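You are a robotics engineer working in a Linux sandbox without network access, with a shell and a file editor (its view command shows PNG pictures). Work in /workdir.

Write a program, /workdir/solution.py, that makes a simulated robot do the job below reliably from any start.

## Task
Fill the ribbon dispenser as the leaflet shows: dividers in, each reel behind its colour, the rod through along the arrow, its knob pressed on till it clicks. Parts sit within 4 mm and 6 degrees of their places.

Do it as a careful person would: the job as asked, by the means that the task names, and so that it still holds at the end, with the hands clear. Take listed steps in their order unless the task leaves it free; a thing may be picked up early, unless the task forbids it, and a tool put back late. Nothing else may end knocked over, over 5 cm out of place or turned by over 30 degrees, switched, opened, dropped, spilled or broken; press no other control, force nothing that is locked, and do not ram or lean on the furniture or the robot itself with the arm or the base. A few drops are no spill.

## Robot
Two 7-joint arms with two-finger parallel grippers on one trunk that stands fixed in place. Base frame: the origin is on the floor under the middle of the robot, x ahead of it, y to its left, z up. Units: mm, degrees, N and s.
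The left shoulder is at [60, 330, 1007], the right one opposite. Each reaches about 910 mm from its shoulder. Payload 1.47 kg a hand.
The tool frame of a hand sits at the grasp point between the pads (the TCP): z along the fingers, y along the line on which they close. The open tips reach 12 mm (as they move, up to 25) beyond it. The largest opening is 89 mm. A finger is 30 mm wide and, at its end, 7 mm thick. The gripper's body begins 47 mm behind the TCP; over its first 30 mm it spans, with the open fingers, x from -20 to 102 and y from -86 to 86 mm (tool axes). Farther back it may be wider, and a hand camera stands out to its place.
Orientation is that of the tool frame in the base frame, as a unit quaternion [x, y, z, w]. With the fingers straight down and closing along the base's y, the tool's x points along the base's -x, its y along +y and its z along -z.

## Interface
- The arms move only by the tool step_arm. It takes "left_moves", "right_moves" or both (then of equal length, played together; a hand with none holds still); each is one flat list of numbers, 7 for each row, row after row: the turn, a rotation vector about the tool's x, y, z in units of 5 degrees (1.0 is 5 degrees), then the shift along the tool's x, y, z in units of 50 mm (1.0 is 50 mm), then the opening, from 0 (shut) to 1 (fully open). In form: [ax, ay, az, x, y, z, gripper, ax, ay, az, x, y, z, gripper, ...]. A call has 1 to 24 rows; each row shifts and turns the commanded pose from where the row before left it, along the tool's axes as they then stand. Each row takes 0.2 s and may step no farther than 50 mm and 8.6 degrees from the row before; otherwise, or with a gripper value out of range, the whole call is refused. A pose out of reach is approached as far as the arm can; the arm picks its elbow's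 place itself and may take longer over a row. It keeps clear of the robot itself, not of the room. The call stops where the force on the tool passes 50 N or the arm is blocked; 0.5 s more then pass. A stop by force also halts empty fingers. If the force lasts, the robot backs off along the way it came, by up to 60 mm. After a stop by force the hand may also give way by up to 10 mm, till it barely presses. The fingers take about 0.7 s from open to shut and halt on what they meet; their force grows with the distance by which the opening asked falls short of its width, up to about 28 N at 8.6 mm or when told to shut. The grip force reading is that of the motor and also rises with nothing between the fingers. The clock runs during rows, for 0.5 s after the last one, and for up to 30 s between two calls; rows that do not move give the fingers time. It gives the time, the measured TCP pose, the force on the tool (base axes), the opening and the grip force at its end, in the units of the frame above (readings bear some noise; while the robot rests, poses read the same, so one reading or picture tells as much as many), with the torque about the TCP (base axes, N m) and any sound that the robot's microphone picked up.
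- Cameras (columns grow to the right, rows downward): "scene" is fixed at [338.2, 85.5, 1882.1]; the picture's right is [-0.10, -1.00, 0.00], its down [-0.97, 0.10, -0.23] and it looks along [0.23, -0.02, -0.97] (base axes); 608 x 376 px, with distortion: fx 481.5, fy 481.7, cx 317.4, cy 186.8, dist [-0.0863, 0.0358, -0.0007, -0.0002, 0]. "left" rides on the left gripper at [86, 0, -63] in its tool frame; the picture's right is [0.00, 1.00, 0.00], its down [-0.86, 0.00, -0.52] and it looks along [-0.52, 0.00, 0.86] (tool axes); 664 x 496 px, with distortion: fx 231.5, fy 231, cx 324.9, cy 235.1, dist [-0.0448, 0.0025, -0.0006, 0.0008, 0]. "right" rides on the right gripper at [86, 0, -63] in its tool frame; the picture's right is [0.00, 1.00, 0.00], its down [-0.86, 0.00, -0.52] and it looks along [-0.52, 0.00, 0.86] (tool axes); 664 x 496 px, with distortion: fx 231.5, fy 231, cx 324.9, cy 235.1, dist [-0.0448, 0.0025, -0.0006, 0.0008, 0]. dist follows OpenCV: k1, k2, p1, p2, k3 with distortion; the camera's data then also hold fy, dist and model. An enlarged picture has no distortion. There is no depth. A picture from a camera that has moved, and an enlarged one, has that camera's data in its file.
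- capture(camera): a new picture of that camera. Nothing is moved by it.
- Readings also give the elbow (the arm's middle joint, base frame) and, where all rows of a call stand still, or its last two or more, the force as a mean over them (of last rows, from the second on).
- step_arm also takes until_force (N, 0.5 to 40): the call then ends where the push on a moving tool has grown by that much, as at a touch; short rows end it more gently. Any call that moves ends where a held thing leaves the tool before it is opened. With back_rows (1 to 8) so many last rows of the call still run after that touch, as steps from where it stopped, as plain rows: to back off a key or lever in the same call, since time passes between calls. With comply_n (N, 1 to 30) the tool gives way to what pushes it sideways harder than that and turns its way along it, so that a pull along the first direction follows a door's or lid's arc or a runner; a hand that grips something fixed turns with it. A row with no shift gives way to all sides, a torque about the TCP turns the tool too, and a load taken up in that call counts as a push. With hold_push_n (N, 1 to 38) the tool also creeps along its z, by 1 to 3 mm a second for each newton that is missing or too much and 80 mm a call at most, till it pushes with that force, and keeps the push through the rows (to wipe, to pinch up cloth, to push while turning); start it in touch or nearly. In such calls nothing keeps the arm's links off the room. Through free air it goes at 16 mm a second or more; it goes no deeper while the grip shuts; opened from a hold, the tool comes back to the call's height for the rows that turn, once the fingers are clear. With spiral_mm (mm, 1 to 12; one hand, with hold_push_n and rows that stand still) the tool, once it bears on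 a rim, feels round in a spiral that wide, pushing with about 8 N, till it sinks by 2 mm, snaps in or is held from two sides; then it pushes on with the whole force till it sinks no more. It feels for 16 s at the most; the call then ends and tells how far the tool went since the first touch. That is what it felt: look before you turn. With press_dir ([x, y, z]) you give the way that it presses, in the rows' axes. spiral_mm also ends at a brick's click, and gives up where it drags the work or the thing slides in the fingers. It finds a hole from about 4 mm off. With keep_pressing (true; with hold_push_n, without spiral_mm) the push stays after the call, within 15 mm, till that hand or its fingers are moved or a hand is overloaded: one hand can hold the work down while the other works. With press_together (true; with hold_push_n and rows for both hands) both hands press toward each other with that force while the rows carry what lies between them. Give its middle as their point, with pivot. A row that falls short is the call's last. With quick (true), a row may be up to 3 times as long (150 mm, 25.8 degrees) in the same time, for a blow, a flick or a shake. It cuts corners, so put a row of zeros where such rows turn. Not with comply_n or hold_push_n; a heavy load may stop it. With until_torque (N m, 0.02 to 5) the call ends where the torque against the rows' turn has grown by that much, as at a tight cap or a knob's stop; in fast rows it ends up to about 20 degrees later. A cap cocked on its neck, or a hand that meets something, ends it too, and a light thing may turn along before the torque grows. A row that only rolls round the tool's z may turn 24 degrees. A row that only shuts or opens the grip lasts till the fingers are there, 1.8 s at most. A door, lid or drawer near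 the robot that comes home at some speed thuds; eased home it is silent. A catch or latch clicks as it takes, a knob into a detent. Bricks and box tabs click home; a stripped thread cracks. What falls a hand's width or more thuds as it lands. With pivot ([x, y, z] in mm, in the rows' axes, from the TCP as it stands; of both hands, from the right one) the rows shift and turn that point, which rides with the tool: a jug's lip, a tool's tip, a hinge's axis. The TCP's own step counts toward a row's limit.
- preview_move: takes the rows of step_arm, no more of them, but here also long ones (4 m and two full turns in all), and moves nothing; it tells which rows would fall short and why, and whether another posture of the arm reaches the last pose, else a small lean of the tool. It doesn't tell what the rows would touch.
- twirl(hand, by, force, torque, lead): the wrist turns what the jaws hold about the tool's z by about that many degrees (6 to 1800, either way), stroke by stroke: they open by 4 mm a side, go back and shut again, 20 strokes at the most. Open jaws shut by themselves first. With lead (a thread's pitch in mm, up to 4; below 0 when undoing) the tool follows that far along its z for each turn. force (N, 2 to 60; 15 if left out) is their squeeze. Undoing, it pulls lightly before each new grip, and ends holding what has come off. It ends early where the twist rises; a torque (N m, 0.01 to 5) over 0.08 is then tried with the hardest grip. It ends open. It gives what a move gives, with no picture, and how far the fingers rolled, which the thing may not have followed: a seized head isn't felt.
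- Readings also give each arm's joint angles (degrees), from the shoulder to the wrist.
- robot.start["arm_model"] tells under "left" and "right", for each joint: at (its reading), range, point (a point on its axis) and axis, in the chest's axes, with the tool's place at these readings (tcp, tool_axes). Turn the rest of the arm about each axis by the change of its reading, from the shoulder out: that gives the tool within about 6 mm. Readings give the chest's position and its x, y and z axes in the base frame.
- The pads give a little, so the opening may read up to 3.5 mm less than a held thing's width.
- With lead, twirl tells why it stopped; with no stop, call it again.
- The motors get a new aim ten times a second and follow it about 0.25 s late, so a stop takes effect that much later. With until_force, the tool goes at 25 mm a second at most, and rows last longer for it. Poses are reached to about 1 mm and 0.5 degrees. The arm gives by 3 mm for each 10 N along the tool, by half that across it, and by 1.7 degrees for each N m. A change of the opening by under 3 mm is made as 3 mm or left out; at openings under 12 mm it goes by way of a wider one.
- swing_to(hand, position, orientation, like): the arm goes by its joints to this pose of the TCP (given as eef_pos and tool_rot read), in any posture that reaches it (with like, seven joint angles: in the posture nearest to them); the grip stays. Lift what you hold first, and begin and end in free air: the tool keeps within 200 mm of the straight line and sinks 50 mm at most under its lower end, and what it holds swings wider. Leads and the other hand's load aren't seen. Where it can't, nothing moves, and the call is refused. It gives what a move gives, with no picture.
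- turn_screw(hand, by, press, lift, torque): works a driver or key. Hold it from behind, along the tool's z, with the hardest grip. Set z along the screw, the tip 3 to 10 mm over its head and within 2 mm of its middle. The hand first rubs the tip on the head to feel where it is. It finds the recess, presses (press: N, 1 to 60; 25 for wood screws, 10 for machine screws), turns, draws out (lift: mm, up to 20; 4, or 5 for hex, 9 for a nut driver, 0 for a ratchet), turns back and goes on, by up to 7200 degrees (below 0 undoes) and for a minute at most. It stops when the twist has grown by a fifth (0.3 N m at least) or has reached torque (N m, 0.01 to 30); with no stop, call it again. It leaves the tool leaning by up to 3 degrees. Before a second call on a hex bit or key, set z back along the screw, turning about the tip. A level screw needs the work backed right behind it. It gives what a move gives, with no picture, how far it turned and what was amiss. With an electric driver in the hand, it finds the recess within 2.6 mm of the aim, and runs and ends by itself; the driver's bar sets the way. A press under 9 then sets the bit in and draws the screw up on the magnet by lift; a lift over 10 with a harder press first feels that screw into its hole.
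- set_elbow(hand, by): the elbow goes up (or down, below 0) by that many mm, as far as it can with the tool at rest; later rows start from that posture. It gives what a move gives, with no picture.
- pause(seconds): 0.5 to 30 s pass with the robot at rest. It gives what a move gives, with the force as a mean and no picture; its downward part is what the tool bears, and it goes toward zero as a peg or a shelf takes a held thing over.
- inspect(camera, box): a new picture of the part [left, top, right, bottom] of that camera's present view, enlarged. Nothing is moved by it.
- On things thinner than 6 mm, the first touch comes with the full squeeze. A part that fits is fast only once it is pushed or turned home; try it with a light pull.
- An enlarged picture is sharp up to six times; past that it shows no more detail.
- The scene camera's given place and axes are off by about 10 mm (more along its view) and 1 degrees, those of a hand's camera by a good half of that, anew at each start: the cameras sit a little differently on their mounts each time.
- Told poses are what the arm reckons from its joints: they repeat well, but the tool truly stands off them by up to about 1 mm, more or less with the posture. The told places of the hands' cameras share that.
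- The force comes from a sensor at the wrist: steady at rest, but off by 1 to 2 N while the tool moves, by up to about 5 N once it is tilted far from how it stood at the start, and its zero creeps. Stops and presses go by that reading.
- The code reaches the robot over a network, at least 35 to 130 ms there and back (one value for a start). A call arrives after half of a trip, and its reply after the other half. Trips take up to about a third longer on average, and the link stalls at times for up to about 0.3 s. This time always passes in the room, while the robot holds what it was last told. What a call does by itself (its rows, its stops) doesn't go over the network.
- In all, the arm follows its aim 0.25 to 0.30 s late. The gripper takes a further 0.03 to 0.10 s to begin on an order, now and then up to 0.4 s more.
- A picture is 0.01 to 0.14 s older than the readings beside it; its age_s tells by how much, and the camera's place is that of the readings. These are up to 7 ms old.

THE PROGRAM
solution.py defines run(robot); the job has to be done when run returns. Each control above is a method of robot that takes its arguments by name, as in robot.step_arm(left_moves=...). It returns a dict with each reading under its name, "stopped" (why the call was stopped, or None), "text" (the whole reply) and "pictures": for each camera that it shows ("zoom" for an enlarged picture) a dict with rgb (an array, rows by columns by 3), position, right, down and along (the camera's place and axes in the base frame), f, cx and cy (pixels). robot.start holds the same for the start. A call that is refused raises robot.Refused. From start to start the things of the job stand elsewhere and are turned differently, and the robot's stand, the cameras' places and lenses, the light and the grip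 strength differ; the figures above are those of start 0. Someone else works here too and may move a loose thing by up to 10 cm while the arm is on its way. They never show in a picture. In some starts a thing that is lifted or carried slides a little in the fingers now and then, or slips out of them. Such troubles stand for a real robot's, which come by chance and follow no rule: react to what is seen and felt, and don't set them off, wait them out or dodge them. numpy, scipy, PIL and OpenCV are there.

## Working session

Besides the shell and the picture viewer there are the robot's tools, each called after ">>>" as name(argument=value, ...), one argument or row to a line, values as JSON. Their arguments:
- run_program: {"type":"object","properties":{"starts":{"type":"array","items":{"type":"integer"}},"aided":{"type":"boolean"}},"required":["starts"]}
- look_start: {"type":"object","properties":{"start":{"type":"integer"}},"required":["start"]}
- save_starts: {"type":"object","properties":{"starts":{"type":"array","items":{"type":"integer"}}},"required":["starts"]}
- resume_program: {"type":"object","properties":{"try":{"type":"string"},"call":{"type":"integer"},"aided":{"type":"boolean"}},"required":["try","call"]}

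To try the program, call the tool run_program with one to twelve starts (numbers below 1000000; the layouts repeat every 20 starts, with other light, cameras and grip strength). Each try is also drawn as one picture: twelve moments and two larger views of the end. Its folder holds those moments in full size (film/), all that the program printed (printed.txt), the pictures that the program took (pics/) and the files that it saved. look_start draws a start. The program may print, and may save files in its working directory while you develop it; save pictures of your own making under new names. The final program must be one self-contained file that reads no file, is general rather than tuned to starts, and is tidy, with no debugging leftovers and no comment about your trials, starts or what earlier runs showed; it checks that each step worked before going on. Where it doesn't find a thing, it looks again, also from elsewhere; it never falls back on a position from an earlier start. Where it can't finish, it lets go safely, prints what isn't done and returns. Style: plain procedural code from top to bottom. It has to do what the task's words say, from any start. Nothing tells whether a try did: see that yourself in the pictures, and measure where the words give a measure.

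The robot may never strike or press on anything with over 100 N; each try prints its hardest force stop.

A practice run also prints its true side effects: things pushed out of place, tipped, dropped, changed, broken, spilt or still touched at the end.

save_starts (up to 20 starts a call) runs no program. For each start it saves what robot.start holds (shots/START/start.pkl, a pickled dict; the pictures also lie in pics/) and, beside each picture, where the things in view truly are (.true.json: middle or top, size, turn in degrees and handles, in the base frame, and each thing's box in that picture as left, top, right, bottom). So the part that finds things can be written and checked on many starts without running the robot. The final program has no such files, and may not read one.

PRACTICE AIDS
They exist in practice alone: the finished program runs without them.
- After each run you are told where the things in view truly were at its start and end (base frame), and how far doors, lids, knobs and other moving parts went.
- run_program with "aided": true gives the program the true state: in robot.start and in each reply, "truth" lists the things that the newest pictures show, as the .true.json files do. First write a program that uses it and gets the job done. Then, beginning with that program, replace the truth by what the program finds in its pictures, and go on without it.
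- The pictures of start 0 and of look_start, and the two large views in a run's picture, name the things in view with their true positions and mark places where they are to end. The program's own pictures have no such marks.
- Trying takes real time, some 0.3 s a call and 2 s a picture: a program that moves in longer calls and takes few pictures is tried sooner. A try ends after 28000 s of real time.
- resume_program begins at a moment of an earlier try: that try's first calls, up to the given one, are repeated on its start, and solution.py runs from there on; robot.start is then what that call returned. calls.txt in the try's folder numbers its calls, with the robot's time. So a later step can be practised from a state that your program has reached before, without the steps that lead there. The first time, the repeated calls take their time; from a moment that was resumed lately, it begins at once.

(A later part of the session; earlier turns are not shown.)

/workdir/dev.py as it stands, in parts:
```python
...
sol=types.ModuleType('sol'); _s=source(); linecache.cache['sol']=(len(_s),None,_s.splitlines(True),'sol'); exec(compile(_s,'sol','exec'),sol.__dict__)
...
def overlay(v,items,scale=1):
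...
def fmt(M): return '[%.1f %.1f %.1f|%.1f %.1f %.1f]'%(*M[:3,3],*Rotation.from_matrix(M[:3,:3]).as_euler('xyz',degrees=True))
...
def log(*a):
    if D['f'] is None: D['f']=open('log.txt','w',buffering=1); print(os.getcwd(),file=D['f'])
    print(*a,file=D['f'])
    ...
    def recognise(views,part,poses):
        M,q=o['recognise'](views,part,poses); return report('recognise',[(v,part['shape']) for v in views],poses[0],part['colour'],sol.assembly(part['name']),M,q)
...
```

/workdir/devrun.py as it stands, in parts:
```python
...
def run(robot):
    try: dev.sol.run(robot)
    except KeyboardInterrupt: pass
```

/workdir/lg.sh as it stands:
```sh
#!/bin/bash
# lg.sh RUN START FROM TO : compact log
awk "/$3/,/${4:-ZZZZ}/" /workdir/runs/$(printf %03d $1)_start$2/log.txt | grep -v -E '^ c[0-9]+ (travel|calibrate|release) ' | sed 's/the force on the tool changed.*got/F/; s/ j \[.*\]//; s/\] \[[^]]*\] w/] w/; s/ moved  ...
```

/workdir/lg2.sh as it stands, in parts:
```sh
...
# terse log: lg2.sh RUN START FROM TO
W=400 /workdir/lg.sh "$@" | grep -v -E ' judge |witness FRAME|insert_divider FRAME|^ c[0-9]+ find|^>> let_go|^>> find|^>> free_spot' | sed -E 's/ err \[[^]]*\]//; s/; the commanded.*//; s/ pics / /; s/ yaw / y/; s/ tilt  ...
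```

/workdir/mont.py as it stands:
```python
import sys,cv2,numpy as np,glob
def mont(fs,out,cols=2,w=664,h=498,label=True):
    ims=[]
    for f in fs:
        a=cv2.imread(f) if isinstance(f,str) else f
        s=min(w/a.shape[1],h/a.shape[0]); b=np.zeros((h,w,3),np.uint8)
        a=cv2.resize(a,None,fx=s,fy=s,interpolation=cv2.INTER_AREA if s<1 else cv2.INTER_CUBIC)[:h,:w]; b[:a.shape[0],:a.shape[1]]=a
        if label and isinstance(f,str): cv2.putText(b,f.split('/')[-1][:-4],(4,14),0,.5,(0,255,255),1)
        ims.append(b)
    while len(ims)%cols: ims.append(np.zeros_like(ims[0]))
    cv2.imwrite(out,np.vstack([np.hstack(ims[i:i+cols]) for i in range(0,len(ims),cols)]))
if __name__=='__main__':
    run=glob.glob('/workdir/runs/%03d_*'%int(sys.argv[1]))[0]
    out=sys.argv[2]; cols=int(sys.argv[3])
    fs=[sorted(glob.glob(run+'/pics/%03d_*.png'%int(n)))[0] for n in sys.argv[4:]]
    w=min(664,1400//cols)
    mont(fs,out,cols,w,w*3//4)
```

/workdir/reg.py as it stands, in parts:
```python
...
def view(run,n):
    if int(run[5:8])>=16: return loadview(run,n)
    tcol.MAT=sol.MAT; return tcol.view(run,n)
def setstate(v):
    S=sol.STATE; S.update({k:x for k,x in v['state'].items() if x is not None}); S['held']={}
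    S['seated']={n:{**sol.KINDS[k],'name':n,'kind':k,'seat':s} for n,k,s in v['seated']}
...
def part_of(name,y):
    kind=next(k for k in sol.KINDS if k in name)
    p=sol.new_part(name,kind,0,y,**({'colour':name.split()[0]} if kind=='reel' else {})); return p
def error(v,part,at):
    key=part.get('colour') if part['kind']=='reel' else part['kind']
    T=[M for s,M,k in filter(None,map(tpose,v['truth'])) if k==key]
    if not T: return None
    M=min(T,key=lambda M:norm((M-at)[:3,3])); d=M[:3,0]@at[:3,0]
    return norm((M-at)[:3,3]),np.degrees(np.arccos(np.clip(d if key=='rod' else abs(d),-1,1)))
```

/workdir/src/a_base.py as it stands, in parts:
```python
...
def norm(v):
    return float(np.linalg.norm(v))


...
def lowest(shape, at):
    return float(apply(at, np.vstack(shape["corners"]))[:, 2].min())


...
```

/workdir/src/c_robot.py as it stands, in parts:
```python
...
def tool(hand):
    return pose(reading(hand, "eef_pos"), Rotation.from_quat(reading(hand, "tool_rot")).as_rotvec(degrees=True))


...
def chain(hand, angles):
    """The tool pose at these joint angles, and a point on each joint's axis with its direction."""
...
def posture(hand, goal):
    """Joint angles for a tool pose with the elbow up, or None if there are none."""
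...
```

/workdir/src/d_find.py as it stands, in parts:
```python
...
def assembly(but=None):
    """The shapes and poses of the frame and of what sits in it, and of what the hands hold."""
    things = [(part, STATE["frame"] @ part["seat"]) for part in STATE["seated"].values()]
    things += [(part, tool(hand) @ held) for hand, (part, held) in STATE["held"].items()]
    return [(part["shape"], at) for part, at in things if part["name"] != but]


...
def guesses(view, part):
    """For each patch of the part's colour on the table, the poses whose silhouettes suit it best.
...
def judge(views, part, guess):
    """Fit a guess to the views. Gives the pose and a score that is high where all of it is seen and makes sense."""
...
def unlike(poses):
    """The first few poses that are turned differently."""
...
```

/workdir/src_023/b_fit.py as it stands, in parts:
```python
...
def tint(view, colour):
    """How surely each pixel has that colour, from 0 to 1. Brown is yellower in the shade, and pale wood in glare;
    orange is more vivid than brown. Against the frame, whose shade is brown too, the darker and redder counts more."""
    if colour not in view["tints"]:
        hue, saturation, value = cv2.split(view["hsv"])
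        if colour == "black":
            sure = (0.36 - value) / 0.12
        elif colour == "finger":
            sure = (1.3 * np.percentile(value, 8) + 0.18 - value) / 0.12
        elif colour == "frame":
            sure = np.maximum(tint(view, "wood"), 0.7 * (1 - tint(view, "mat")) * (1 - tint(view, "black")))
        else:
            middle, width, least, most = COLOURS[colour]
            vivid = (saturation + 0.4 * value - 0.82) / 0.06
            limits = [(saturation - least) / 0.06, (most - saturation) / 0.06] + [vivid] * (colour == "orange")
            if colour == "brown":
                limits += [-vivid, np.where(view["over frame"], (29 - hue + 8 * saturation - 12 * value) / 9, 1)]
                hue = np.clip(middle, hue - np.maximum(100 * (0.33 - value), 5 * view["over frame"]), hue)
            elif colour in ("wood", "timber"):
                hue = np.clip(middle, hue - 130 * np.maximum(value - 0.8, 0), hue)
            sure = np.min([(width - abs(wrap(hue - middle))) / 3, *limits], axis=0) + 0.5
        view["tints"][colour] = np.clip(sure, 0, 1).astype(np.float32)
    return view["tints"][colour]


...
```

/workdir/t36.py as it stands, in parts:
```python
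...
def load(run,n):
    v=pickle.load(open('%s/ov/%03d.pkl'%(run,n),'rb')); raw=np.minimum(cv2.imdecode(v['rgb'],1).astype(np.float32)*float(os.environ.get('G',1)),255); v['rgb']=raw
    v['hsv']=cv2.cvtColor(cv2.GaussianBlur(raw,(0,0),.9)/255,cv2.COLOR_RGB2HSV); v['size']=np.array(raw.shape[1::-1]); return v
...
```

```bash
cd /workdir; cat t28.py; echo ----; cat t34.py | head -50
```

```text
"""recognise + take fits for upright dividers, replayed on saved views"""
from reg import *
def one(run):
    out=[]; L=open(run+'/log.txt').read()
    for a,b,c in re.findall(r'recognise DIVIDER pics \[(\d+), (\d+)\].*\n<< find.*\n(?: c.*\n)*>> take.*\n(?:  .*\n| c.*\n)*.*(?:take|review) DIVIDER pics \[(\d+)\]',L):
        a,b,c=int(a),int(b),int(c)
        v0,v1,v2,v3=(view(run,n) for n in (a-1,a,b,c)); setstate(v0); part=part_of('divider x',0)
        T=[M for s,M,k in filter(None,map(tpose,v3['truth'])) if k=='divider']
        m=re.search(r'(?:take|review) DIVIDER pics \[%d\] q\S+ \[(.*?)\|'%c,L); p=np.array(m.group(1).split(),float)
        if not T: continue
        M=min(T,key=lambda M:norm(M[:3,3]-p))
        if norm(M[:3,3]-p)>10: continue
        part['near']=M[:2,3]; G=sol.guesses(v0,part)
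        if not G: out.append((run[5:],a,0,0,0,99,99,99)); continue
        G=min(G,key=lambda g:norm((g[0]-M)[:2,3]))
        A,q1=sol.recognise([v1],part,G); B,q2=sol.recognise([v1,v2],part,[A]+G)
        if B[:3,0]@M[:3,0]<0: B=B@ABOUT
        part['views']=[v1,v2]
        if hasattr(sol,'review'): C,q3=sol.review(v3,part,B)
        else: C,q3=sol.fit([(v3,DIVIDER)],B,sol.doubt(part,B,4),'brown',COARSE,sol.assembly())
        out.append((run[5:],a,q1,q2,q3,(B-M)[2,3],(C-M)[2,3],norm((C-M)[:2,3])))
    return out
if __name__=='__main__':
    R=[r for o in Pool(2).map(one,sorted(glob.glob('runs/017_*'))) for r in o]
    A=np.array([r[2:] for r in R]); print(len(A)); print(np.percentile(A,[0,3,10,50,90,97,100],axis=0).T)
    for r in R:
        if r[3]<.62 or r[4]<.5 or abs(r[6])>2.5 or r[7]>2.5: print(*r[:2],np.round(r[2:],2))
----
"""recognise on the stray cases"""
from reg import *
C=[c for c in pickle.load(open('my/strays.pkl','rb')) if '016_start6' not in c[0] and (len(sys.argv)<2 or re.search(sys.argv[1],c[0][5:]+':%d'%c[1]))]
def one(c):
    run,a,b,t=c; v1,v2=view(run,a),view(run,b); setstate(v1); ctr=np.array(t['centre']); t0=time.time()
    n=max(int(f[-7:-4]) for f in glob.glob(run+'/ov/*.pkl') if int(f[-7:-4])<a and pickle.load(open(f,'rb'))['f']<500); v0=view(run,n)
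    name='divider x' if 'divider' in t['name'] else 'knob' if 'knob' in t['name'] else t['name'].split()[0]+' reel'
    part=part_of(name,0); part['near']=ctr[:2]; G=sol.guesses(v0,part); off=(0,0,-3) if 'divider' in name else (0,0,0)
    G=[g for g in G if norm(g[0][:2,3]-ctr[:2])<50]
    if not G: G=[[pose((*ctr[:2]+4,765),(0,0,k*30)) for k in range(6)]]; print('no guess',run,a)
    A,q1=sol.recognise([v1],part,G[0]); B,q2=sol.recognise([v1,v2],part,[A]+G[0])
    e=norm(apply(B,off)-ctr); tl=lean_of(B[:3,2] if 'divider' in name else B[:3,0]); dt=abs(tl-t['tilt']) if 'divider' in name else min(abs(tl-t['tilt']),abs(180-tl-t['tilt']))
    cv2.imwrite('my/s_%s_%d.jpg'%(run[5:],a),np.hstack([overlay(v,[(part['shape'],B,sol.assembly())]) for v in (v1,v2)]))
    return run[5:],a,'q1 %.2f q2 %.2f e %.1f tilt %d/%d %.0fs'%(q1,q2,e,tl,t['tilt'],time.time()-t0),'BAD' if e>4 or dt>8 else 'LOW' if q1<.45 or q2<.62 else ''
if __name__=='__main__':
    R=Pool(2).map(one,C,1)
    for r in R:
        if r[-1] or len(sys.argv)>1: print(*r)
    print(len(R),'cases',sum(bool(r[-1]) for r in R),'bad')
```

```bash
cd /workdir; cat > t47.py <<'E'
"""full replay of the first step of each find of brown things: is the best guess a true part, and how well does it score"""
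from reg import *
def one(run):
    out=[]; L=open(run+'/log.txt').read()
    for name,body in re.findall(r'>> find ((?:divider|knob|rod)[a-z 0-9]*)\n(.*?)(?=\n>>|\n<< find)',L,re.S):
        if name[-1] in '24': continue
        m=re.search(r'recognise \w+ pics \[(\d+), (\d+)\] q\S+ \[(.*?)\|[^\n]*\Z',body)
        if not m: continue
        a,b=int(m.group(1)),int(m.group(2)); p=np.array(m.group(3).split(),float)
        try: v0,v1,v2=(view(run,n) for n in (a-1,a,b))
        except FileNotFoundError: continue
        if v0['f']>500: continue
        setstate(v0); part=part_of(name,0); part['near']=p[:2]; G=sol.guesses(v0,part)
        if not G: out.append((run[5:],name,a,9,0,0,99)); continue
        k=min(range(len(G)),key=lambda k:norm(G[k][0][:2,3]-p[:2]))
        A,q1=sol.recognise([v1],part,G[k]); B,q2=sol.recognise([v1,v2],part,[A]+G[k]); e=error(v2,part,B) or (50,0)
        out.append((run[5:],name,a,k,q1,q2,e[0]))
    return out
if __name__=='__main__':
    runs=sorted(glob.glob('runs/025_*')+glob.glob('runs/024_start1[01][0-35-9]')+glob.glob('runs/023_start10[0-379]'))
    R=[r for o in Pool(2).map(one,runs,1) for r in o]
    for kind in('divider','knob','rod'):
        A=np.array([r[3:] for r in R if kind in r[1]]); print(kind,len(A),'rank,q1,q2,err'); print(np.percentile(A,[0,5,50,95,100],axis=0).T)
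    for r in R:
        if r[3]>0 or r[4]<.55 or r[5]<.72 or r[6]>3: print(*r[:3],np.round(r[3:],2))
E
rm -rf src_try; cp -r src src_try; sed -i 's/limits += \[-vivid,/limits += [3 - vivid,/' src_try/b_fit.py; time python t47.py; SRC=src_try python t47.py
```

```text
divider 58 rank,q1,q2,err
[[ 0.    0.    0.    0.    0.  ]
 [ 0.77  0.98  1.04  1.1   1.1 ]
 [ 0.92  0.99  1.06  1.09  1.1 ]
 [ 0.41  0.59  1.12  2.53 84.07]]
knob 46 rank,q1,q2,err
[[0.   0.   0.   0.   0.  ]
 [0.74 0.77 0.89 1.05 1.1 ]
 [0.72 0.8  0.93 1.05 1.09]
 [0.24 0.44 0.94 2.16 2.84]]
rod 39 rank,q1,q2,err
[[0.   0.   0.   0.   0.  ]
 [0.95 0.95 0.99 1.01 1.02]
 [0.   0.84 0.93 0.97 0.97]
 [0.14 0.3  1.11 1.7  1.81]]
024_start110 knob 489 [0.   0.8  0.72 0.52]
024_start112 divider 3 152 [0.   1.04 0.98 3.74]
025_start114 rod 52 [0.   0.95 0.   1.34]
025_start117 divider 3 194 [ 0.    0.77  0.97 84.07]
divider 58 rank,q1,q2,err
[[ 0.    0.    0.    0.    0.  ]
 [ 0.66  0.98  1.04  1.1   1.1 ]
 [ 0.49  0.99  1.06  1.09  1.1 ]
 [ 0.41  0.59  1.12  2.53 87.54]]
knob 46 rank,q1,q2,err
[[0.   0.   0.   0.   0.  ]
 [0.74 0.77 0.89 1.05 1.1 ]
 [0.72 0.8  0.93 1.05 1.09]
 [0.24 0.44 0.94 2.16 2.84]]
rod 39 rank,q1,q2,err
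[[0.   0.   0.   0.   0.  ]
 [0.95 0.95 0.99 1.01 1.02]
 [0.   0.84 0.93 0.97 0.97]
 [0.14 0.3  1.11 1.7  1.81]]
024_start110 knob 489 [0.   0.8  0.72 0.52]
024_start112 divider 3 152 [0.   1.04 0.98 3.74]
025_start114 rod 52 [0.   0.95 0.   1.34]
025_start117 divider 3 194 [ 0.    0.66  0.49 87.54]
real	3m5.249s
user	5m55.189s
sys	0m1.230s
```

```bash
cd /workdir; diff -r src src_try; grep -n 'recognise ROD' runs/025_start114/log.txt | cut -c1-170; W=165 ./lg.sh 25 117 '>> insert_divider divider 2' '>> insert_reel' | grep -v -E 'judge|witness FRAME|locate_frame|^ c[0-9]+ find|>> let_go|>> find|free_spot|insert_divider (l|FRAME)|^ c[0-9]+ take|! call' | head -110
```

```text
diff -r src/b_fit.py src_try/b_fit.py
43c43
<                 limits += [-vivid, np.where(view["over frame"], (29 - hue + 8 * saturation - 12 * value) / 9, 1)]
---
>                 limits += [3 - vivid, np.where(view["over frame"], (29 - hue + 8 * saturation - 12 * value) / 9, 1)]
47: fit5 recognise ROD pics [52] q0.94 [643.6 447.9 760.0|-0.0 -1.1 -89.9] moved [-0.50 -0.17 6.04|0.00 -1.12 0.14] vs truth [-0.1 -0.6 -0.6] yaw 0.0 tilt 90
49: fit6 recognise ROD pics [52, 54] q0.92 [643.9 447.6 761.2|-0.0 -0.3 -90.0] moved [0.40 0.32 1.13|-0.00 0.79 -0.11] vs truth [-0.  -0.9 -1.1] yaw 0.0 tilt 90
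522: fit107 recognise ROD pics [462] q0.98 [643.7 447.3 761.0|-0.0 -0.4 -89.8] moved [-0.07 -0.69 6.88|0.00 -0.36 0.19] vs truth [ 0.1 -1.2 -1.3] yaw 0.0 tilt 90
524: fit108 recognise ROD pics [462, 464] q0.89 [644.2 447.3 761.5|-0.0 -0.3 -89.9] moved [0.02 0.56 0.50|-0.00 0.11 -0.11] vs truth [ 0.4 -1.2 -1. ] yaw 0.0 tilt 90
>> insert_divider divider 2
 fit24 recognise DIVIDER pics [127] q1.04 [686.9 84.4 772.0|-0.1 0.1 90.1] vs [-0.1 0.4 1. ] yaw -90.0 tilt 0
 fit25 recognise DIVIDER pics [127, 129] q1.04 [686.9 84.2 771.3|-0.0 0.1 90.0] vs [-0.1 0.2 0.3] yaw -90.0 tilt 0
<< find [686.9 84.2 771.3|-0.0 0.1 90.0]
>> take left divider 2
 fit26 review DIVIDER pics [132] q0.97 [687.3 84.2 772.0|-0.0 -0.2 -90.0] vs [0.3 0.2 1. ] yaw -90.0 tilt 0
 c136 carry l: [681.2 84.7 873.4] h-0 err [-0.23 0.42 0.15] w 4.1 F [0.1, -0.1, -0.3] 
 c137 carry l: [ 545.1 -140.4 874.2] h0 err [11.16 15.95 0.9 ] w 0.0 F [-0.2, -0.2, 0.0] STOP
 c138 carry l: [ 545.1 -140.3 874.2] h0 w 0.0 F [-0.2, -0.1, -0.1] 
PRINT Trouble: the divider 2 slipped out.
>> check left
 TRUE 145 ribbon divider [573.0, -83.0, 768.0] -174.0 90 was [ 539. -195. 773.]
<< check 1 0.95/0.6 0.09/0.8
>> insert_divider divider 2
 fit28 recognise DIVIDER pics [151] q0.99 [572.6 -78.2 767.6|96.4 79.7 -174.2] vs [-0.4 1.8 -0.4] yaw -174.0 tilt 90
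 fit29 recognise DIVIDER pics [151, 153] q0.37 [578.2 -77.5 762.4|-118.9 89.9 -77.0] vs [ 3. 3.5 -5.6] yaw -174.0 tilt 90
 fit30 recognise DIVIDER pics [157] q1.07 [686.5 182.8 769.5|-0.3 -0.2 89.7] vs [-0.5 2.8 -1.5] yaw -90.0 tilt 0
 fit31 recognise DIVIDER pics [157, 159] q1.03 [686.0 181.2 771.4|-0.1 -0.2 90.0] vs [-1. 1.2 0.4] yaw -90.0 tilt 0
<< find [686.0 181.2 771.4|-0.1 -0.2 90.0]
>> take left divider 2
 fit32 review DIVIDER pics [164] q0.97 [687.4 180.3 771.9|0.1 -0.0 -89.9] vs [0.4 0.3 0.9] yaw -90.0 tilt 0
 c168 carry l: [681.1 180.1 873.1] h0 err [-0.26 -0.41 -0.14] w 4.1 F [0.0, 0.0, -0.5] 
 c170 carry l: [ 534. -155.6 873.9] h0 err [0.59 0.74 0.72] w 4.1 F [-0.1, -0.2, -0.2] 
 TRUE 171 ribbon divider [539.0, -156.0, 853.0] -90.0 1 was [ 539. -195. 854.]
 c172 carry l: [ 533.5 -156.6 873.5] h0 err [0.05 0.01 0.31] w 4.1 F [-0.2, -0.1, -0.2] 
 TRUE 176 ribbon divider [539.0, -156.0, 801.0] -90.0 1 was [ 539. -195. 800.]
 fit38 regard DIVIDER pics [179] q0.91 [539.8 -156.2 803.4|-0.6 0.0 -89.8] vs [ 0.7 -0.2 -0.6] yaw -90.0 tilt 1
>> check left
 TRUE 190 ribbon divider [540.0, -157.0, 773.0] -90.0 0 was [ 539. -156. 801.]
<< check 2 0.95/0.5 0.92/0.6
>> insert_divider divider 3
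 fit40 recognise DIVIDER pics [194] q0.62 [572.9 -72.6 770.4|-164.6 71.3 -70.5] vs [0.1 7.6 3.3] yaw -172.0 tilt 90
 fit41 recognise DIVIDER pics [194, 196] q0.97 [572.6 -79.9 768.4|-162.7 -89.7 72.9] vs [-0.4 0.1 0.4] yaw -172.0 tilt 90
<< find [572.6 -79.9 768.4|-162.7 -89.7 72.9]
>> take left divider 3
 fit42 review DIVIDER pics [199] q0.99 [573.1 -79.2 768.7|45.2 -89.9 -135.0] vs [0.1 0.8 0.7] yaw -172.0 tilt 90
 c203 carry l: [573.5 -76.9 854.2] h90 err [0.07 0.44 0.47] w 61.9 F [-0.3, -0.1, -0.1] 
>> put_down left
 c205 carry l: [580.8 390.4 858.7] h90 err [ 0.74 -0.3 0.69] w 61.9 F [0.5, 1.1, 0.2] 
 TRUE 206 ribbon divider [581.0, 412.0, 853.0] -90.0 0 was [687. 276. 768.]
 fit43 regard DIVIDER pics [206] q1.00 [580.9 411.9 856.6|-0.1 0.0 -89.7] vs [-0.1 -0.1 0.6] yaw -90.0 tilt 0
 c207 put_down l: [580.2 390.8 788. ] h90 err [ 0.36 0.29 -0.43] w 61.9 F [0.4, 1.0, 0.4] 
 c208 put_down l: [580.1 390.5 770.3] h90 err [ 0.26 -0.01 4.87] w 61.9 F [0.1, 1.5, 1.1] STOP
 TRUE 214 ribbon divider [580.0, 411.0, 763.0] -90.0 0 was [581. 412. 853.]
 fit44 recognise DIVIDER pics [215] q1.05 [686.4 229.0 771.9|0.0 0.1 90.1] vs [-0.6 1. 0.9] yaw -90.0 tilt 0
 fit45 recognise DIVIDER pics [215, 217] q1.05 [686.7 228.2 770.4|0.1 0.1 90.1] vs [-0.3 0.2 -0.6] yaw -90.0 tilt 0
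<< find [686.7 228.2 770.4|0.1 0.1 90.1]
>> take left divider 3
 fit46 review DIVIDER pics [220] q0.99 [687.2 228.6 771.4|-0.1 -0.1 -90.0] vs [0.2 0.6 0.4] yaw -90.0 tilt 0
 c224 carry l: [681.4 228.2 873.1] h-0 err [ 0.14 -0.05 -0.3 ] w 4.1 F [-0.2, 0.1, -0.3] 
 c226 carry l: [ 533.5 -118.2 872.3] h0 err [ 0.03 0.19 -1.18] w 4.1 F [-0.1, 0.0, -0.2] 
 TRUE 227 ribbon divider [539.0, -118.0, 852.0] -90.0 0 was [ 539. -156. 853.]
 c228 carry l: [ 533.2 -119. 872.5] h0 err [-0.28 -0.39 -0.98] w 4.1 F [-0.1, 0.1, -0.3] 
 TRUE 232 ribbon divider [539.0, -119.0, 800.0] -90.0 0 was [ 539. -156. 801.]
 fit52 regard DIVIDER pics [235] q0.97 [539.1 -119.0 803.3|-0.0 -0.2 -89.6] vs [0.1 0. 0.3] yaw -90.0 tilt 0
>> check left
 TRUE 246 ribbon divider [539.0, -118.0, 773.0] -90.0 0 was [ 539. -119. 800.]
<< check 3 0.96/0.5 0.92/0.7 0.92/0.5
>> insert_divider divider 4
 fit54 recognise DIVIDER pics [250] q1.02 [686.8 275.7 770.8|-0.1 0.1 89.9] vs [-0.2 -0.3 -0.2] yaw -90.0 tilt 0
 fit55 recognise DIVIDER pics [250, 252] q1.04 [686.9 275.8 770.4|-0.2 0.2 89.9] vs [-0.1 -0.2 -0.6] yaw -90.0 tilt 0
<< find [686.9 275.8 770.4|-0.2 0.2 89.9]
>> take left divider 4
 fit56 review DIVIDER pics [255] q0.93 [686.9 276.4 771.7|0.1 -0.2 -89.9] vs [-0.1 0.4 0.7] yaw -90.0 tilt 0
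 c259 carry l: [680.8 276.6 872.8] h0 err [-0.29 0.26 0.07] w 0.0 F [-0.1, -0.2, -0.5] STOP
 c260 carry l: [681. 276.6 872.8] h0 w 0.0 F [-0.1, -0.2, -0.4] 
PRINT Trouble: the divider 4 slipped out.
>> check left
 TRUE 267 ribbon divider [683.0, 298.0, 755.0] 90.0 108 was [687. 276. 768.]
<< check 3 0.95/0.5 0.89/0.7 0.93/0.5 0.21/1.0
>> insert_divider divider 4
 fit58 recognise DIVIDER pics [271] q0.94 [681.6 300.2 753.6|-157.3 89.3 -58.8] vs [-1. -0.7 -1.3] yaw 90.0 tilt 108
 fit59 recognise DIVIDER pics [271, 273] q0.87 [681.6 300.4 754.2|174.8 71.6 -87.3] vs [-1. -0.4 0.2] yaw 90.0 tilt 108
<< find [681.6 300.4 754.2|174.8 71.6 -87.3]
>> take left divider 4
 fit60 review DIVIDER pics [276] q0.91 [682.7 300.7 754.0|174.1 71.6 -87.5] vs [ 0.2 -0.1 -0. ] yaw 90.0 tilt 108
 fit61 review DIVIDER pics [276, 271, 273] q0.69 [681.9 300.5 754.0|172.5 71.8 -89.4] vs [-0.7 -0.3 -0.1] yaw 90.0 tilt 108
 c280 carry l: [683.7 297.7 863.3] h98 err [0.56 0.14 0.38] w 61.9 F [-0.2, 0.1, -0.3] 
>> put_down left
 c282 carry l: [682.5 385.9 862.3] h-91 err [ 2.59 -19.61 8.18] w 61.9 F [-0.3, 0.0, -0.1] STOP
PRINT Trouble: the divider 4 did not get to its place.
>> put_down left
 c283 carry l: [678. 399.8 856.9] h-91 err [ 1.89 -6.48 2.78] w 61.9 F [-0.1, -0.2, -0.3] STOP
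 TRUE 284 ribbon divider [677.0, 392.0, 836.0] -165.0 91 was [581. 412. 853.]
 fit62 regard DIVIDER pics [284] q0.92 [677.8 389.3 835.8|161.2 88.4 70.8] vs [ 0.9 0.3 -0.1] yaw -165.0 tilt 91
 c285 put_down l: [680. 394.6 832.7] h-92 err [ 3.6 -12.42 49.57] w 61.9 F [-0.1, 0.0, -0.3] STOP
>> check left
 TRUE 294 ribbon divider [676.0, 404.0, 742.0] 90.0 90 was [677. 392. 836.]
<< check 3 0.95/0.6 0.92/0.6 0.88/0.5 0.21/0.9
>> insert_divider divider 4
 fit64 recognise DIVIDER pics [298] q1.10 [674.4 401.5 742.8|107.1 89.8 10.0] vs [-1.2 0.5 0.8] yaw 90.0 tilt 90
 fit65 recognise DIVIDER pics [298, 300] q1.10 [674.5 401.5 741.4|93.8 89.4 -3.5] vs [-1.1 0.4 -0.6] yaw 90.0 tilt 90
<< find [674.5 401.5 741.4|93.8 89.4 -3.5]
>> take left divider 4
 fit66 review DIVIDER pics [303] q1.00 [675.4 401.7 742.6|33.8 90.0 -63.3] vs [-0.3 0.7 0.5] yaw 90.0 tilt 90
 c307 carry l: [675.7 399.3 855.2] h-97 err [ 0.37 0.45 -0.43] w 61.9 F [0.0, 0.6, -0.4] 
>> put_down left
 c309 carry l: [519.1 365.6 858.4] h143 err [ 0.74 -0.34 -1.18] w 61.9 F [-0.1, 1.4, 0.5] 
 TRUE 310 ribbon divider [500.0, 380.0, 852.0] -37.0 0 was [581. 412. 853.]
 fit67 regard DIVIDER pics [310] q1.00 [500.6 379.8 855.1|0.0 0.4 142.7] vs [ 0.6 -0.2 0.1] yaw -37.0 tilt 0
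 c311 put_down l: [518.5 366.2 788.8] h143 err [-0.08 0.4 -0.66] w 61.9 F [0.0, 1.5, 0.5] 
 c312 put_down l: [518.4 366.5 775.8] h143 err [-0.18 0.7 9.34] w 61.9 F [0.1, 1.4, 1.1] STOP
 TRUE 318 ribbon divider [500.0, 380.0, 763.0] -37.0 0 was [580. 411. 763.]
 fit68 recognise DIVIDER pics [319] q0.41 [599.2 290.6 777.2|-74.6 9.0 -169.8] vs [ 18.8 -117.5 13.4] yaw -90.0 tilt 0
 fit69 recognise DIVIDER pics [320] q0.45 [536.5 134.9 772.8|50.4 22.3 -18.1] vs [ 36.5 -242.7 8. ] yaw -37.0 tilt 0
 fit70 recognise DIVIDER pics [320, 322] q0.32 [544.1 145.2 786.7|55.3 34.2 -9.1] vs [ 43.6 -232.2 22.3] yaw -37.0 tilt 0
 fit71 recognise DIVIDER pics [326] q0.60 [692.3 104.0 764.9|82.7 44.7 89.7] vs [150.3 221.7 -8.4] yaw -90.0 tilt 0
 fit72 recognise DIVIDER pics [326, 328] q0.37 [691.5 100.5 761.0|85.2 44.7 89.9] vs [149.6 218.3 -12.2] yaw -90.0 tilt 0
 fit73 recognise DIVIDER pics [335] q1.10 [500.4 379.8 767.4|-0.0 -0.0 142.7] vs [ 0.4 -0.2 1.4] yaw -37.0 tilt 0
 fit74 recognise DIVIDER pics [335, 337] q1.10 [500.8 379.7 768.0|-0.0 -0.0 142.8] vs [ 0.8 -0.3 2. ] yaw -37.0 tilt 0
```

```bash
cd /workdir; grep -E '^ c(27[5-9]|28[0-6]) ' runs/025_start117/log.txt | sed -E 's/ F \[[^]]*\]//' | cut -c1-170; grep -A1 'free_spot' runs/025_start117/log.txt | grep '<<'; python - <<'E'
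import pickle
s=pickle.load(open('/workdir/shots/0/start.pkl','rb'))
print(s['arm_model']['left']['range'])
E
cat > t48.py <<'E'
from reg import *
run='runs/025_start114'; v0,v1,v2=(view(run,n) for n in (51,52,54)); setstate(v0); part=part_of('rod',0); part['near']=np.array([644,447.]); G=sol.guesses(v0,part)
A,q1=sol.recognise([v1],part,G[0]); print(fmt(A),q1)
for g in sol.unlike([A]+G[0]):
    M,q=sol.judge([v1,v2],part,g); print(fmt(g),fmt(M),q,sol.lowest(ROD,M))
run='runs/025_start117'; v0,v1,v2=(view(run,n) for n in (193,194,196)); setstate(v0); part=part_of('divider x',0); part['near']=np.array([573,-80.]); G=sol.guesses(v0,part)
A,q1=sol.recognise([v1],part,G[0]); B,q2=sol.recognise([v1,v2],part,[A]+G[0]); print(fmt(A),q1,fmt(B),q2)
t=lambda v:cv2.cvtColor(np.uint8(sol.tint(v,'brown')*255),cv2.COLOR_GRAY2BGR)
cv2.imwrite('my/t48.png',np.hstack([cv2.resize(a,(480,360)) for v in(v1,v2) for a in (overlay(v,[(DIVIDER,B,sol.assembly())]),t(v))]))
E
SRC=src_try python t48.py
```

```text
 c275 travel l: [684.7 297.7 842.4] h98 err [ 0.14 -0.06 -0.4 ] [-0.   -0.13 -0.04] w 88.4 j [ 3 38 -1 84  5 59 97] 
 c277 take l: [684.  297.9 817.8] h98 err [-0.41  0.19  0.26] [ 0.06  0.07 -0.15] w 74.5 j [ 3 40 -1 84  5 58 97] 
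 c278 take l: [683.1 297.5 777.7] h98 err [-0.17 -0.05  0.14] [ 0.06  0.07 -0.15] w 74.5 j [ 3 44 -1 85  5 53 96] 
 c279 take l: [683.1 297.6 777.9] h98  w 61.9 j [ 3 44 -1 85  5 53 96] 
 c280 carry l: [683.7 297.7 863.3] h98 err [0.56 0.14 0.38] [ 0.03 -0.14 -0.03] w 61.9 j [ 3 37 -2 82  5 63 97] 
 c282 carry l: [682.5 385.9 862.3] h-91 err [  2.59 -19.61   8.18] [ 2.03 -1.41 21.77] w 61.9 j [-31  40  30  83  -7  61 -95] STOP
 c283 carry l: [678.  399.8 856.9] h-91 err [ 1.89 -6.48  2.78] [ 0.54 -0.26 -0.08] w 61.9 j [-33  42  30  83  -6  62 -97] STOP
 c285 put_down l: [680.  394.6 832.7] h-92 err [  3.6  -12.42  49.57] [ 1.46 -1.01 -0.97] w 61.9 j [-32  44  30  84  -7  59 -98] STOP
 c286 release l: [680.2 394.4 831.4] h-92  w 74.1 j [-33  44  30  84  -7  59 -98] 
<< free_spot None
<< free_spot [580.0 412.0 766.3|0.0 0.0 -89.8]
<< free_spot None
<< free_spot [676.0 396.0 742.3|112.4 90.0 0.0]
<< free_spot [676.0 396.0 742.3|90.6 90.0 0.0]
<< free_spot None
<< free_spot [500.0 380.0 766.3|0.0 0.0 142.7]
<< free_spot [660.0 -52.0 751.3|0.0 0.0 -90.2]
[[-175.0, 175.0], [-116.0, 118.0], [-175.0, 175.0], [-3.0, 181.0], [-175.0, 175.0], [-95.0, 178.0], [-175.0, 175.0]]
[644.0 446.4 764.1|-0.0 -3.1 -89.6] 0.9512396694214876
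[644.0 446.4 764.1|-0.0 -3.1 -89.6] [643.9 447.3 762.1|-0.0 -4.2 -89.6] 0.0 749.990451916986
[572.8 -74.3 769.5|-165.7 75.2 -72.5] 0.6578947368421053 [572.6 -76.3 766.5|-179.8 72.2 -89.5] 0.48563218390804597
```

View /workdir/my/t48.png

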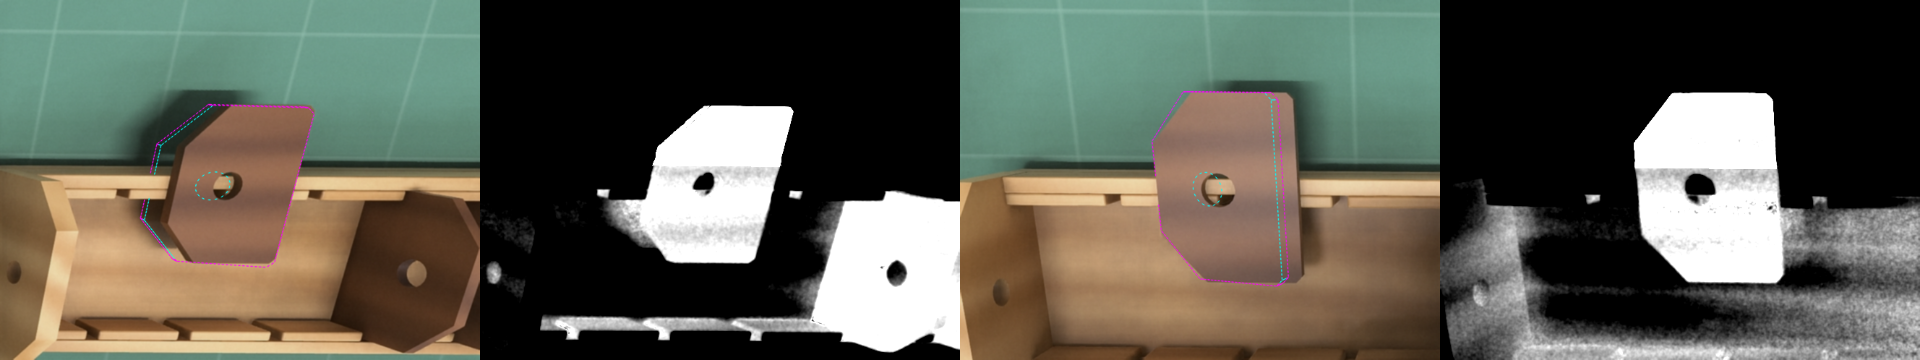

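```bash
cd /workdir; grep -E '! call 28[1-6]' runs/025_start117/log.txt | cut -c1-300; grep -E "front'" runs/025_start117/log.txt | head -2; sed -n '281,286p' runs/025_start117/calls.txt | cut -c1-250; ls runs/025_start117/film | head -20; grep -E '^ *28[12] ' runs/025_start117/calls.txt | cut -c1-200
```

```text
   ! call 282 stopped in row 5 (left hand): the arm was blocked (forearm on something outside); the commanded pose is now the measured one []
   ! call 283 stopped in row 4 (left hand): the arm was blocked (forearm on something outside); the commanded pose is now the measured one []
   ! call 285 stopped in row 5 (left hand): the arm was blocked (forearm on something outside); the commanded pose is now the measured one []
   ! call 286 None ['heard: thud']
<< [('front', 437), ('back', 800), ('wall', 536)]
<< [('front', 437), ('back', 800), ('wall', 536)]
281 495.1 s step_arm
282 497.4 s step_arm
283 499.1 s step_arm
284 499.2 s inspect
285 501.7 s step_arm
286 503.1 s step_arm
00_0s.png
01_39s.png
02_93s.png
03_136s.png
04_195s.png
05_302s.png
06_427s.png
07_653s.png
08_792s.png
09_926s.png
10_1139s.png
11_1290s.png
281 495.1 s step_arm
282 497.4 s step_arm
```

```bash
cd /workdir; grep -H 'blocked' runs/0{1[4-9],2[0-9]}_*/log.txt | sed -E 's/; the commanded.*//; s/runs.//; s/.log.txt: *//' | cut -c1-150 | awk -F'!' '{c[$1]++; if(c[$1]<3) print}'; cat > t49.py <<'E'
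from dev import *
import glob,re,types
S=sol.STATE; st=pickle.load(open('shots/0/start.pkl','rb')); S['robot']=types.SimpleNamespace(start=st)
m,P,A=sol.chain('left',[-31,40,30,83,-7,61,-95]); print(P.round(),m[:3,3])
for d in sorted(glob.glob('runs/02[0-9]_*')):
    L=open(d+'/log.txt').read(); w=re.search(r"'wall', (\d+)",L)
    if not w: continue
    w=int(w.group(1)); R=[]
    for n,who,j in re.findall(r' c(\d+) (\w+) l:.* j \[([^\]]*)\]',L):
        P=sol.chain('left',[float(a) for a in j.split()])[1]; R.append((P[3:6,1].max()-w,n,who,P[3:6,1].round(),j))
    r=max(R,key=lambda r:r[0])
    if r[0]>-130: print(d[5:],w,'%.0f'%r[0],*r[1:])
E
python t49.py
```

```text
020_start16! call 361 stopped in row 14 (left hand): the arm was blocked (forearm on something outside)
020_start16! call 362 stopped in row 3 (left hand): the arm was blocked (forearm on something outside)
020_start3! call 385 stopped in row 9 (left hand): the arm was blocked
020_start3! call 412 stopped in row 9 (left hand): the arm was blocked (forearm on something outside)
025_start117! call 282 stopped in row 5 (left hand): the arm was blocked (forearm on something outside)
025_start117! call 283 stopped in row 4 (left hand): the arm was blocked (forearm on something outside)
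[[  60.  330. 1007.]
 [  60.  330. 1007.]
 [ 221.  427. 1231.]
 [ 265.  423. 1202.]
 [ 603.  433. 1109.]
 [ 603.  433. 1109.]
 [ 682.  418. 1016.]] [686.59 385.22 869.49]
020_start12 536 -103 33 travel [303. 433. 433.] -22 -24   0 137   4  57 -23
020_start16 588 -77 361 carry [511. 371. 371.] -69  42  66 138  32 -31 -66
020_start3 536 -51 385 carry [408. 485. 485.] -44  16  18 139 -78 -19  42
021_start3 536 -105 15 travel [308. 431. 431.] -20 -23  -1 137   4  57 -23
021_start5 540 -105 66 travel [317. 435. 435.] -15 -24  -6 137   1  57 -21
022_start11 584 -100 503 travel [365. 484. 484.]  -23    7    0  125   43   74 -134
022_start13 587 -104 700 travel [369. 483. 483.]  -25    9    3  123   42   74 -134
022_start15 536 -94 472 travel [362. 442. 442.]  -15   14    0  117   46   71 -129
022_start2 680 -100 498 travel [415. 580. 580.]  -35   19   -2  123   37   73 -149
022_start5 536 -101 15 travel [305. 435. 435.] -22 -23   0 137   4  57 -23
022_start6 636 -99 533 travel [386. 537. 537.]  -31   12    2  118   39   78 -137
022_start7 536 -97 528 travel [369. 439. 439.]  -16   20    3  108   46   71 -125
022_start9 536 -93 539 travel [334. 443. 443.]  -18  -10   -4  145   43   72 -136
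023_start100 684 -98 416 travel [420. 586. 586.]  -33   24    2  101   36   83 -135
023_start101 584 -102 475 travel [363. 482. 482.]  -24    4   -4  143   44   65 -149
023_start102 684 -106 485 travel [391. 578. 578.]  -36   10   -1  121   35   82 -143
023_start103 536 -100 426 travel [352. 436. 436.]  -14    6   -2  127   46   71 -132
023_start105 536 -101 33 travel [305. 435. 435.] -22 -23   0 137   4  57 -23
023_start107 536 -97 423 travel [370. 439. 439.]  -16   21    3  108   46   70 -125
023_start109 536 -98 485 travel [334. 438. 438.]  -17  -10   -4  145   43   71 -136
023_start111 588 -102 488 travel [366. 486. 486.]  -23    8    0  124   43   74 -135
024_start104 732 -98 418 travel [452. 634. 634.]  -40   30    2  105   33   79 -146
024_start105 536 -101 501 travel [330. 435. 435.]  -18  -12   -3  146   44   71 -135
024_start106 636 -99 517 travel [386. 537. 537.]  -30   12    1  118   39   78 -137
024_start108 584 -98 420 travel [393. 486. 486.]  -22   25    2  115   45   67 -138
024_start110 684 -98 495 travel [393. 586. 586.]  -38   10    0  120   34   83 -143
024_start112 536 -103 509 travel [325. 433. 433.]  -19  -15   -3  150   45   70 -134
024_start113 584 -98 494 travel [366. 486. 486.]  -22    8   -1  124   43   74 -135
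025_start114 681 -90 434 travel [435. 591. 591.]  -32   33    4   88   36   85 -130
025_start115 536 -95 431 travel [362. 441. 441.]  -16   13    1  118   46   71 -129
025_start116 584 -97 455 travel [389. 487. 487.]  -22   24    4  102   42   76 -127
025_start117 536 -82 283 carry [433. 454. 454.] -33  42  30  83  -6  62 -97
025_start118 732 -105 501 travel [431. 627. 627.]  -46   18    0  124   31   76 -153
025_start119 688 -103 551 travel [391. 585. 585.]  -35   10   -3  120   35   82 -143
025_start121 584 -104 501 travel [341. 480. 480.]  -23   -7   -5  141   39   75 -139
```

```bash
cd /workdir; cat > solution.py <<'E'
import numpy as np
def run(robot):
    def show(t,r): print(t,r['left_eef_pos'],r['left_elbow'],np.round(r['left_joint angles']),r.get('stopped'),round(r['time_s'],1))
    show('start',robot.start)
    r=robot.set_elbow(hand='left',by=60); show('elbow',r); print(r['text'][:200])
    for k in range(3):
        r=robot.step_arm(left_moves=[0,0,-1.5,0,0,0,0]*8); show('turn',r)
        r=robot.set_elbow(hand='left',by=60); show('elbow',r); print(r['text'][:150])
E
```

```text
(no output)
```

>>> resume_program(
  try="025_start117",
  call=280,
  aided=true,
)

```text
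start 117: the program ran to its end; ended at 500 s after 7 calls; force stops 0; side effects: ribbon divider0 is still touched; picture: runs/026_start117/film.png
truly, at the start (base frame, mm): dispenser frame middle [640.0, -93.0, 768.0], turned 14.0 degrees; ribbon divider middle [687.0, 276.0, 768.0], turned -90.0 degrees; ribbon divider middle [687.0, 228.0, 768.0], turned -90.0 degrees; ribbon divider middle [687.0, 180.0, 768.0], turned -90.0 degrees; ribbon divider middle [687.0, 132.0, 768.0], turned -90.0 degrees; ribbon divider middle [687.0, 84.0, 768.0], turned -90.0 degrees; blue satin reel middle [679.0, -396.0, 771.0], turned 177.0 degrees; yellow satin reel middle [565.0, -466.0, 771.0], turned 177.0 degrees; red satin reel middle [573.0, -316.0, 771.0], turned 177.0 degrees; green satin reel middle [682.0, -321.0, 771.0], turned 177.0 degrees; purple satin reel middle [675.0, -471.0, 771.0], turned 177.0 degrees; orange satin reel middle [569.0, -391.0, 771.0], turned 177.0 degrees; ribbon rod middle [594.0, 180.0, 763.0], turned 0.0 degrees; rod end knob middle [535.0, 140.0, 762.0], turned -82.0 degrees; white reel tray middle [639.0, -394.0, 746.0], turned -93.0 degrees; ribbon dispenser leaflet middle [896.0, -106.0, 873.0], turned -90.0 degrees
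truly, at the end (base frame, mm): dispenser frame middle [539.0, -119.0, 768.0], turned -90.0 degrees; ribbon divider middle [681.0, 295.0, 842.0], turned -178.0 degrees; ribbon divider middle [539.0, -118.0, 773.0], turned -90.0 degrees; ribbon divider middle [540.0, -157.0, 773.0], turned -90.0 degrees; ribbon divider middle [539.0, -194.0, 773.0], turned -90.0 degrees; ribbon divider middle [580.0, 411.0, 763.0], turned -90.0 degrees; blue satin reel middle [679.0, -396.0, 771.0], turned 177.0 degrees; yellow satin reel middle [565.0, -466.0, 771.0], turned 177.0 degrees; red satin reel middle [573.0, -316.0, 771.0], turned 177.0 degrees; green satin reel middle [682.0, -321.0, 771.0], turned 177.0 degrees; purple satin reel middle [675.0, -471.0, 771.0], turned 177.0 degrees; orange satin reel middle [569.0, -391.0, 771.0], turned 177.0 degrees; ribbon rod middle [595.0, 180.0, 763.0], turned 0.0 degrees; rod end knob middle [535.0, 140.0, 762.0], turned -85.0 degrees; pink parts tray middle [635.0, 180.0, 752.0], turned -90.0 degrees; white reel tray middle [639.0, -394.0, 746.0], turned -93.0 degrees
start [683.7, 297.5, 862.9] [278.0, 319.0, 1209.1] [ 3. 37. -2. 82.  5. 63. 97.] None 489.6
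elbow [683.6, 297.5, 862.7] [279.1, 319.0, 1209.0] [ 3. 37. -2. 82.  5. 63. 97.] None 490.5
time_s: 490.5
left_eef_pos: [683.6, 297.5, 862.7]
left_tool_rot: [0.658, 0.752, -0.033, 0.006]
left_ft_force: [-0.3, 0.0, -0.3]
left_moment: [0.01, -0.05, 0.02]
left_gripper_width: 61.9
left_finger_fo
turn [683.7, 298.0, 862.6] [279.1, 298.0, 1206.0] [ 12.  38. -13.  81.  13.  64. 153.] None 492.8
elbow [683.5, 297.6, 863.3] [277.9, 298.1, 1207.1] [ 12.  38. -13.  81.  13.  64. 153.] None 493.7
time_s: 493.7
left_eef_pos: [683.5, 297.6, 863.3]
left_tool_rot: [0.192, 0.981, -0.031, -0.012]
left_ft_force: [-0.1, 0.1, -0.2]
left_moment: [0.0, -0
turn [683.1, 299.3, 862.8] [301.0, 161.1, 1049.0] [ 45.  83. -99.  76.  88. 104. 175.] None 496.6
elbow [683.1, 299.1, 862.8] [299.9, 161.0, 1055.9] [ 45.  82. -96.  76.  85. 102. 175.] None 497.6
time_s: 497.6
left_eef_pos: [683.1, 299.1, 862.8]
left_tool_rot: [-0.233, 0.972, -0.026, -0.024]
left_ft_force: [0.0, 0.0, -0.1]
left_moment: [0.01, 0
turn [683.6, 297.6, 862.7] [299.8, 159.9, 1051.9] [ 45.  83. -98.  76.  87. 103. 175.] None 499.4
elbow [683.6, 297.3, 863.6] [299.8, 159.9, 1051.9] [ 45.  83. -98.  76.  86. 103. 175.] None 500.3
time_s: 500.3
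left_eef_pos: [683.6, 297.3, 863.6]
left_tool_rot: [-0.232, 0.972, -0.026, -0.023]
left_ft_force: [-0.3, 0.1, -0.3]
left_moment: [0.0, -
```

```bash
cd /workdir; cat > solution.py <<'E'
import sys,pickle,types; sys.path.insert(0,'/workdir')
import dev; from dev import *
def run(robot):
    def show(t,r): print(t,r['left_eef_pos'],r['left_elbow'],np.round(r['left_joint angles']),r.get('stopped'),round(r['time_s'],1),r['left_gripper_width'])
    st=pickle.load(open('/workdir/shots/17/start.pkl','rb')); S=sol.STATE; S['robot']=types.SimpleNamespace(start=st)
    for k in range(3):
        r=robot.step_arm(left_moves=[0,0,1.5,0,0,0,0]*8); show('turn',r); S['reading']=r; m=sol.tool('left')
        r=robot.swing_to(hand='left',position=m[:3,3].tolist(),orientation=r['left_tool_rot'],like=sol.posture('left',m).tolist()); show('swing',r)
E
```

```text
(no output)
```

>>> resume_program(
  try="025_start117",
  call=280,
  aided=true,
)

```text
start 117: the program ran to its end; ended at 500 s after 6 calls; force stops 0; side effects: ribbon divider0 is still touched; picture: runs/027_start117/film.png
truly, at the start (base frame, mm): dispenser frame middle [640.0, -93.0, 768.0], turned 14.0 degrees; ribbon divider middle [687.0, 276.0, 768.0], turned -90.0 degrees; ribbon divider middle [687.0, 228.0, 768.0], turned -90.0 degrees; ribbon divider middle [687.0, 180.0, 768.0], turned -90.0 degrees; ribbon divider middle [687.0, 132.0, 768.0], turned -90.0 degrees; ribbon divider middle [687.0, 84.0, 768.0], turned -90.0 degrees; blue satin reel middle [679.0, -396.0, 771.0], turned 177.0 degrees; yellow satin reel middle [565.0, -466.0, 771.0], turned 177.0 degrees; red satin reel middle [573.0, -316.0, 771.0], turned 177.0 degrees; green satin reel middle [682.0,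 -321.0, 771.0], turned 177.0 degrees; purple satin reel middle [675.0, -471.0, 771.0], turned 177.0 degrees; orange satin reel middle [569.0, -391.0, 771.0], turned 177.0 degrees; ribbon rod middle [594.0, 180.0, 763.0], turned 0.0 degrees; rod end knob middle [535.0, 140.0, 762.0], turned -82.0 degrees; white reel tray middle [639.0, -394.0, 746.0], turned -93.0 degrees; ribbon dispenser leaflet middle [896.0, -106.0, 873.0], turned -90.0 degrees
truly, at the end (base frame, mm): dispenser frame middle [539.0, -119.0, 768.0], turned -90.0 degrees; ribbon divider middle [682.0, 294.0, 841.0], turned -87.0 degrees; ribbon divider middle [539.0, -118.0, 773.0], turned -90.0 degrees; ribbon divider middle [540.0, -157.0, 773.0], turned -90.0 degrees; ribbon divider middle [539.0, -194.0, 773.0], turned -90.0 degrees; ribbon divider middle [580.0, 411.0, 763.0], turned -90.0 degrees; blue satin reel middle [679.0, -396.0, 771.0], turned 177.0 degrees; yellow satin reel middle [565.0, -466.0, 771.0], turned 177.0 degrees; red satin reel middle [573.0, -316.0, 771.0], turned 177.0 degrees; green satin reel middle [682.0, -321.0, 771.0], turned 177.0 degrees; purple satin reel middle [675.0, -471.0, 771.0], turned 177.0 degrees; orange satin reel middle [569.0, -391.0, 771.0], turned 177.0 degrees; ribbon rod middle [595.0, 180.0, 763.0], turned 0.0 degrees; rod end knob middle [535.0, 140.0, 762.0], turned -85.0 degrees; pink parts tray middle [635.0, 180.0, 752.0], turned -90.0 degrees; white reel tray middle [639.0, -394.0, 746.0], turned -93.0 degrees
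turn [683.0, 298.2, 862.8] [278.9, 338.8, 1208.1] [-4. 37.  8. 82. -2. 63. 41.] None 491.8 61.9
swing [683.0, 298.3, 863.0] [279.1, 323.9, 1208.8] [ 2. 37.  0. 82.  4. 63. 38.] None 492.9 61.9
turn [683.0, 298.0, 862.8] [279.0, 343.8, 1208.0] [ -6.  38.  11.  82.  -3.  63. -18.] None 495.2 61.9
swing [682.9, 298.4, 862.9] [278.0, 325.1, 1209.0] [  1.  37.   1.  82.   3.  63. -22.] None 496.3 61.9
turn [682.6, 298.4, 862.6] [278.9, 346.0, 1207.9] [ -7.  38.  12.  82.  -4.  63. -78.] None 498.5 61.9
swing [682.8, 298.4, 862.6] [279.0, 328.1, 1209.1] [ -0.  37.   2.  82.   2.  63. -81.] None 499.6 61.9
```

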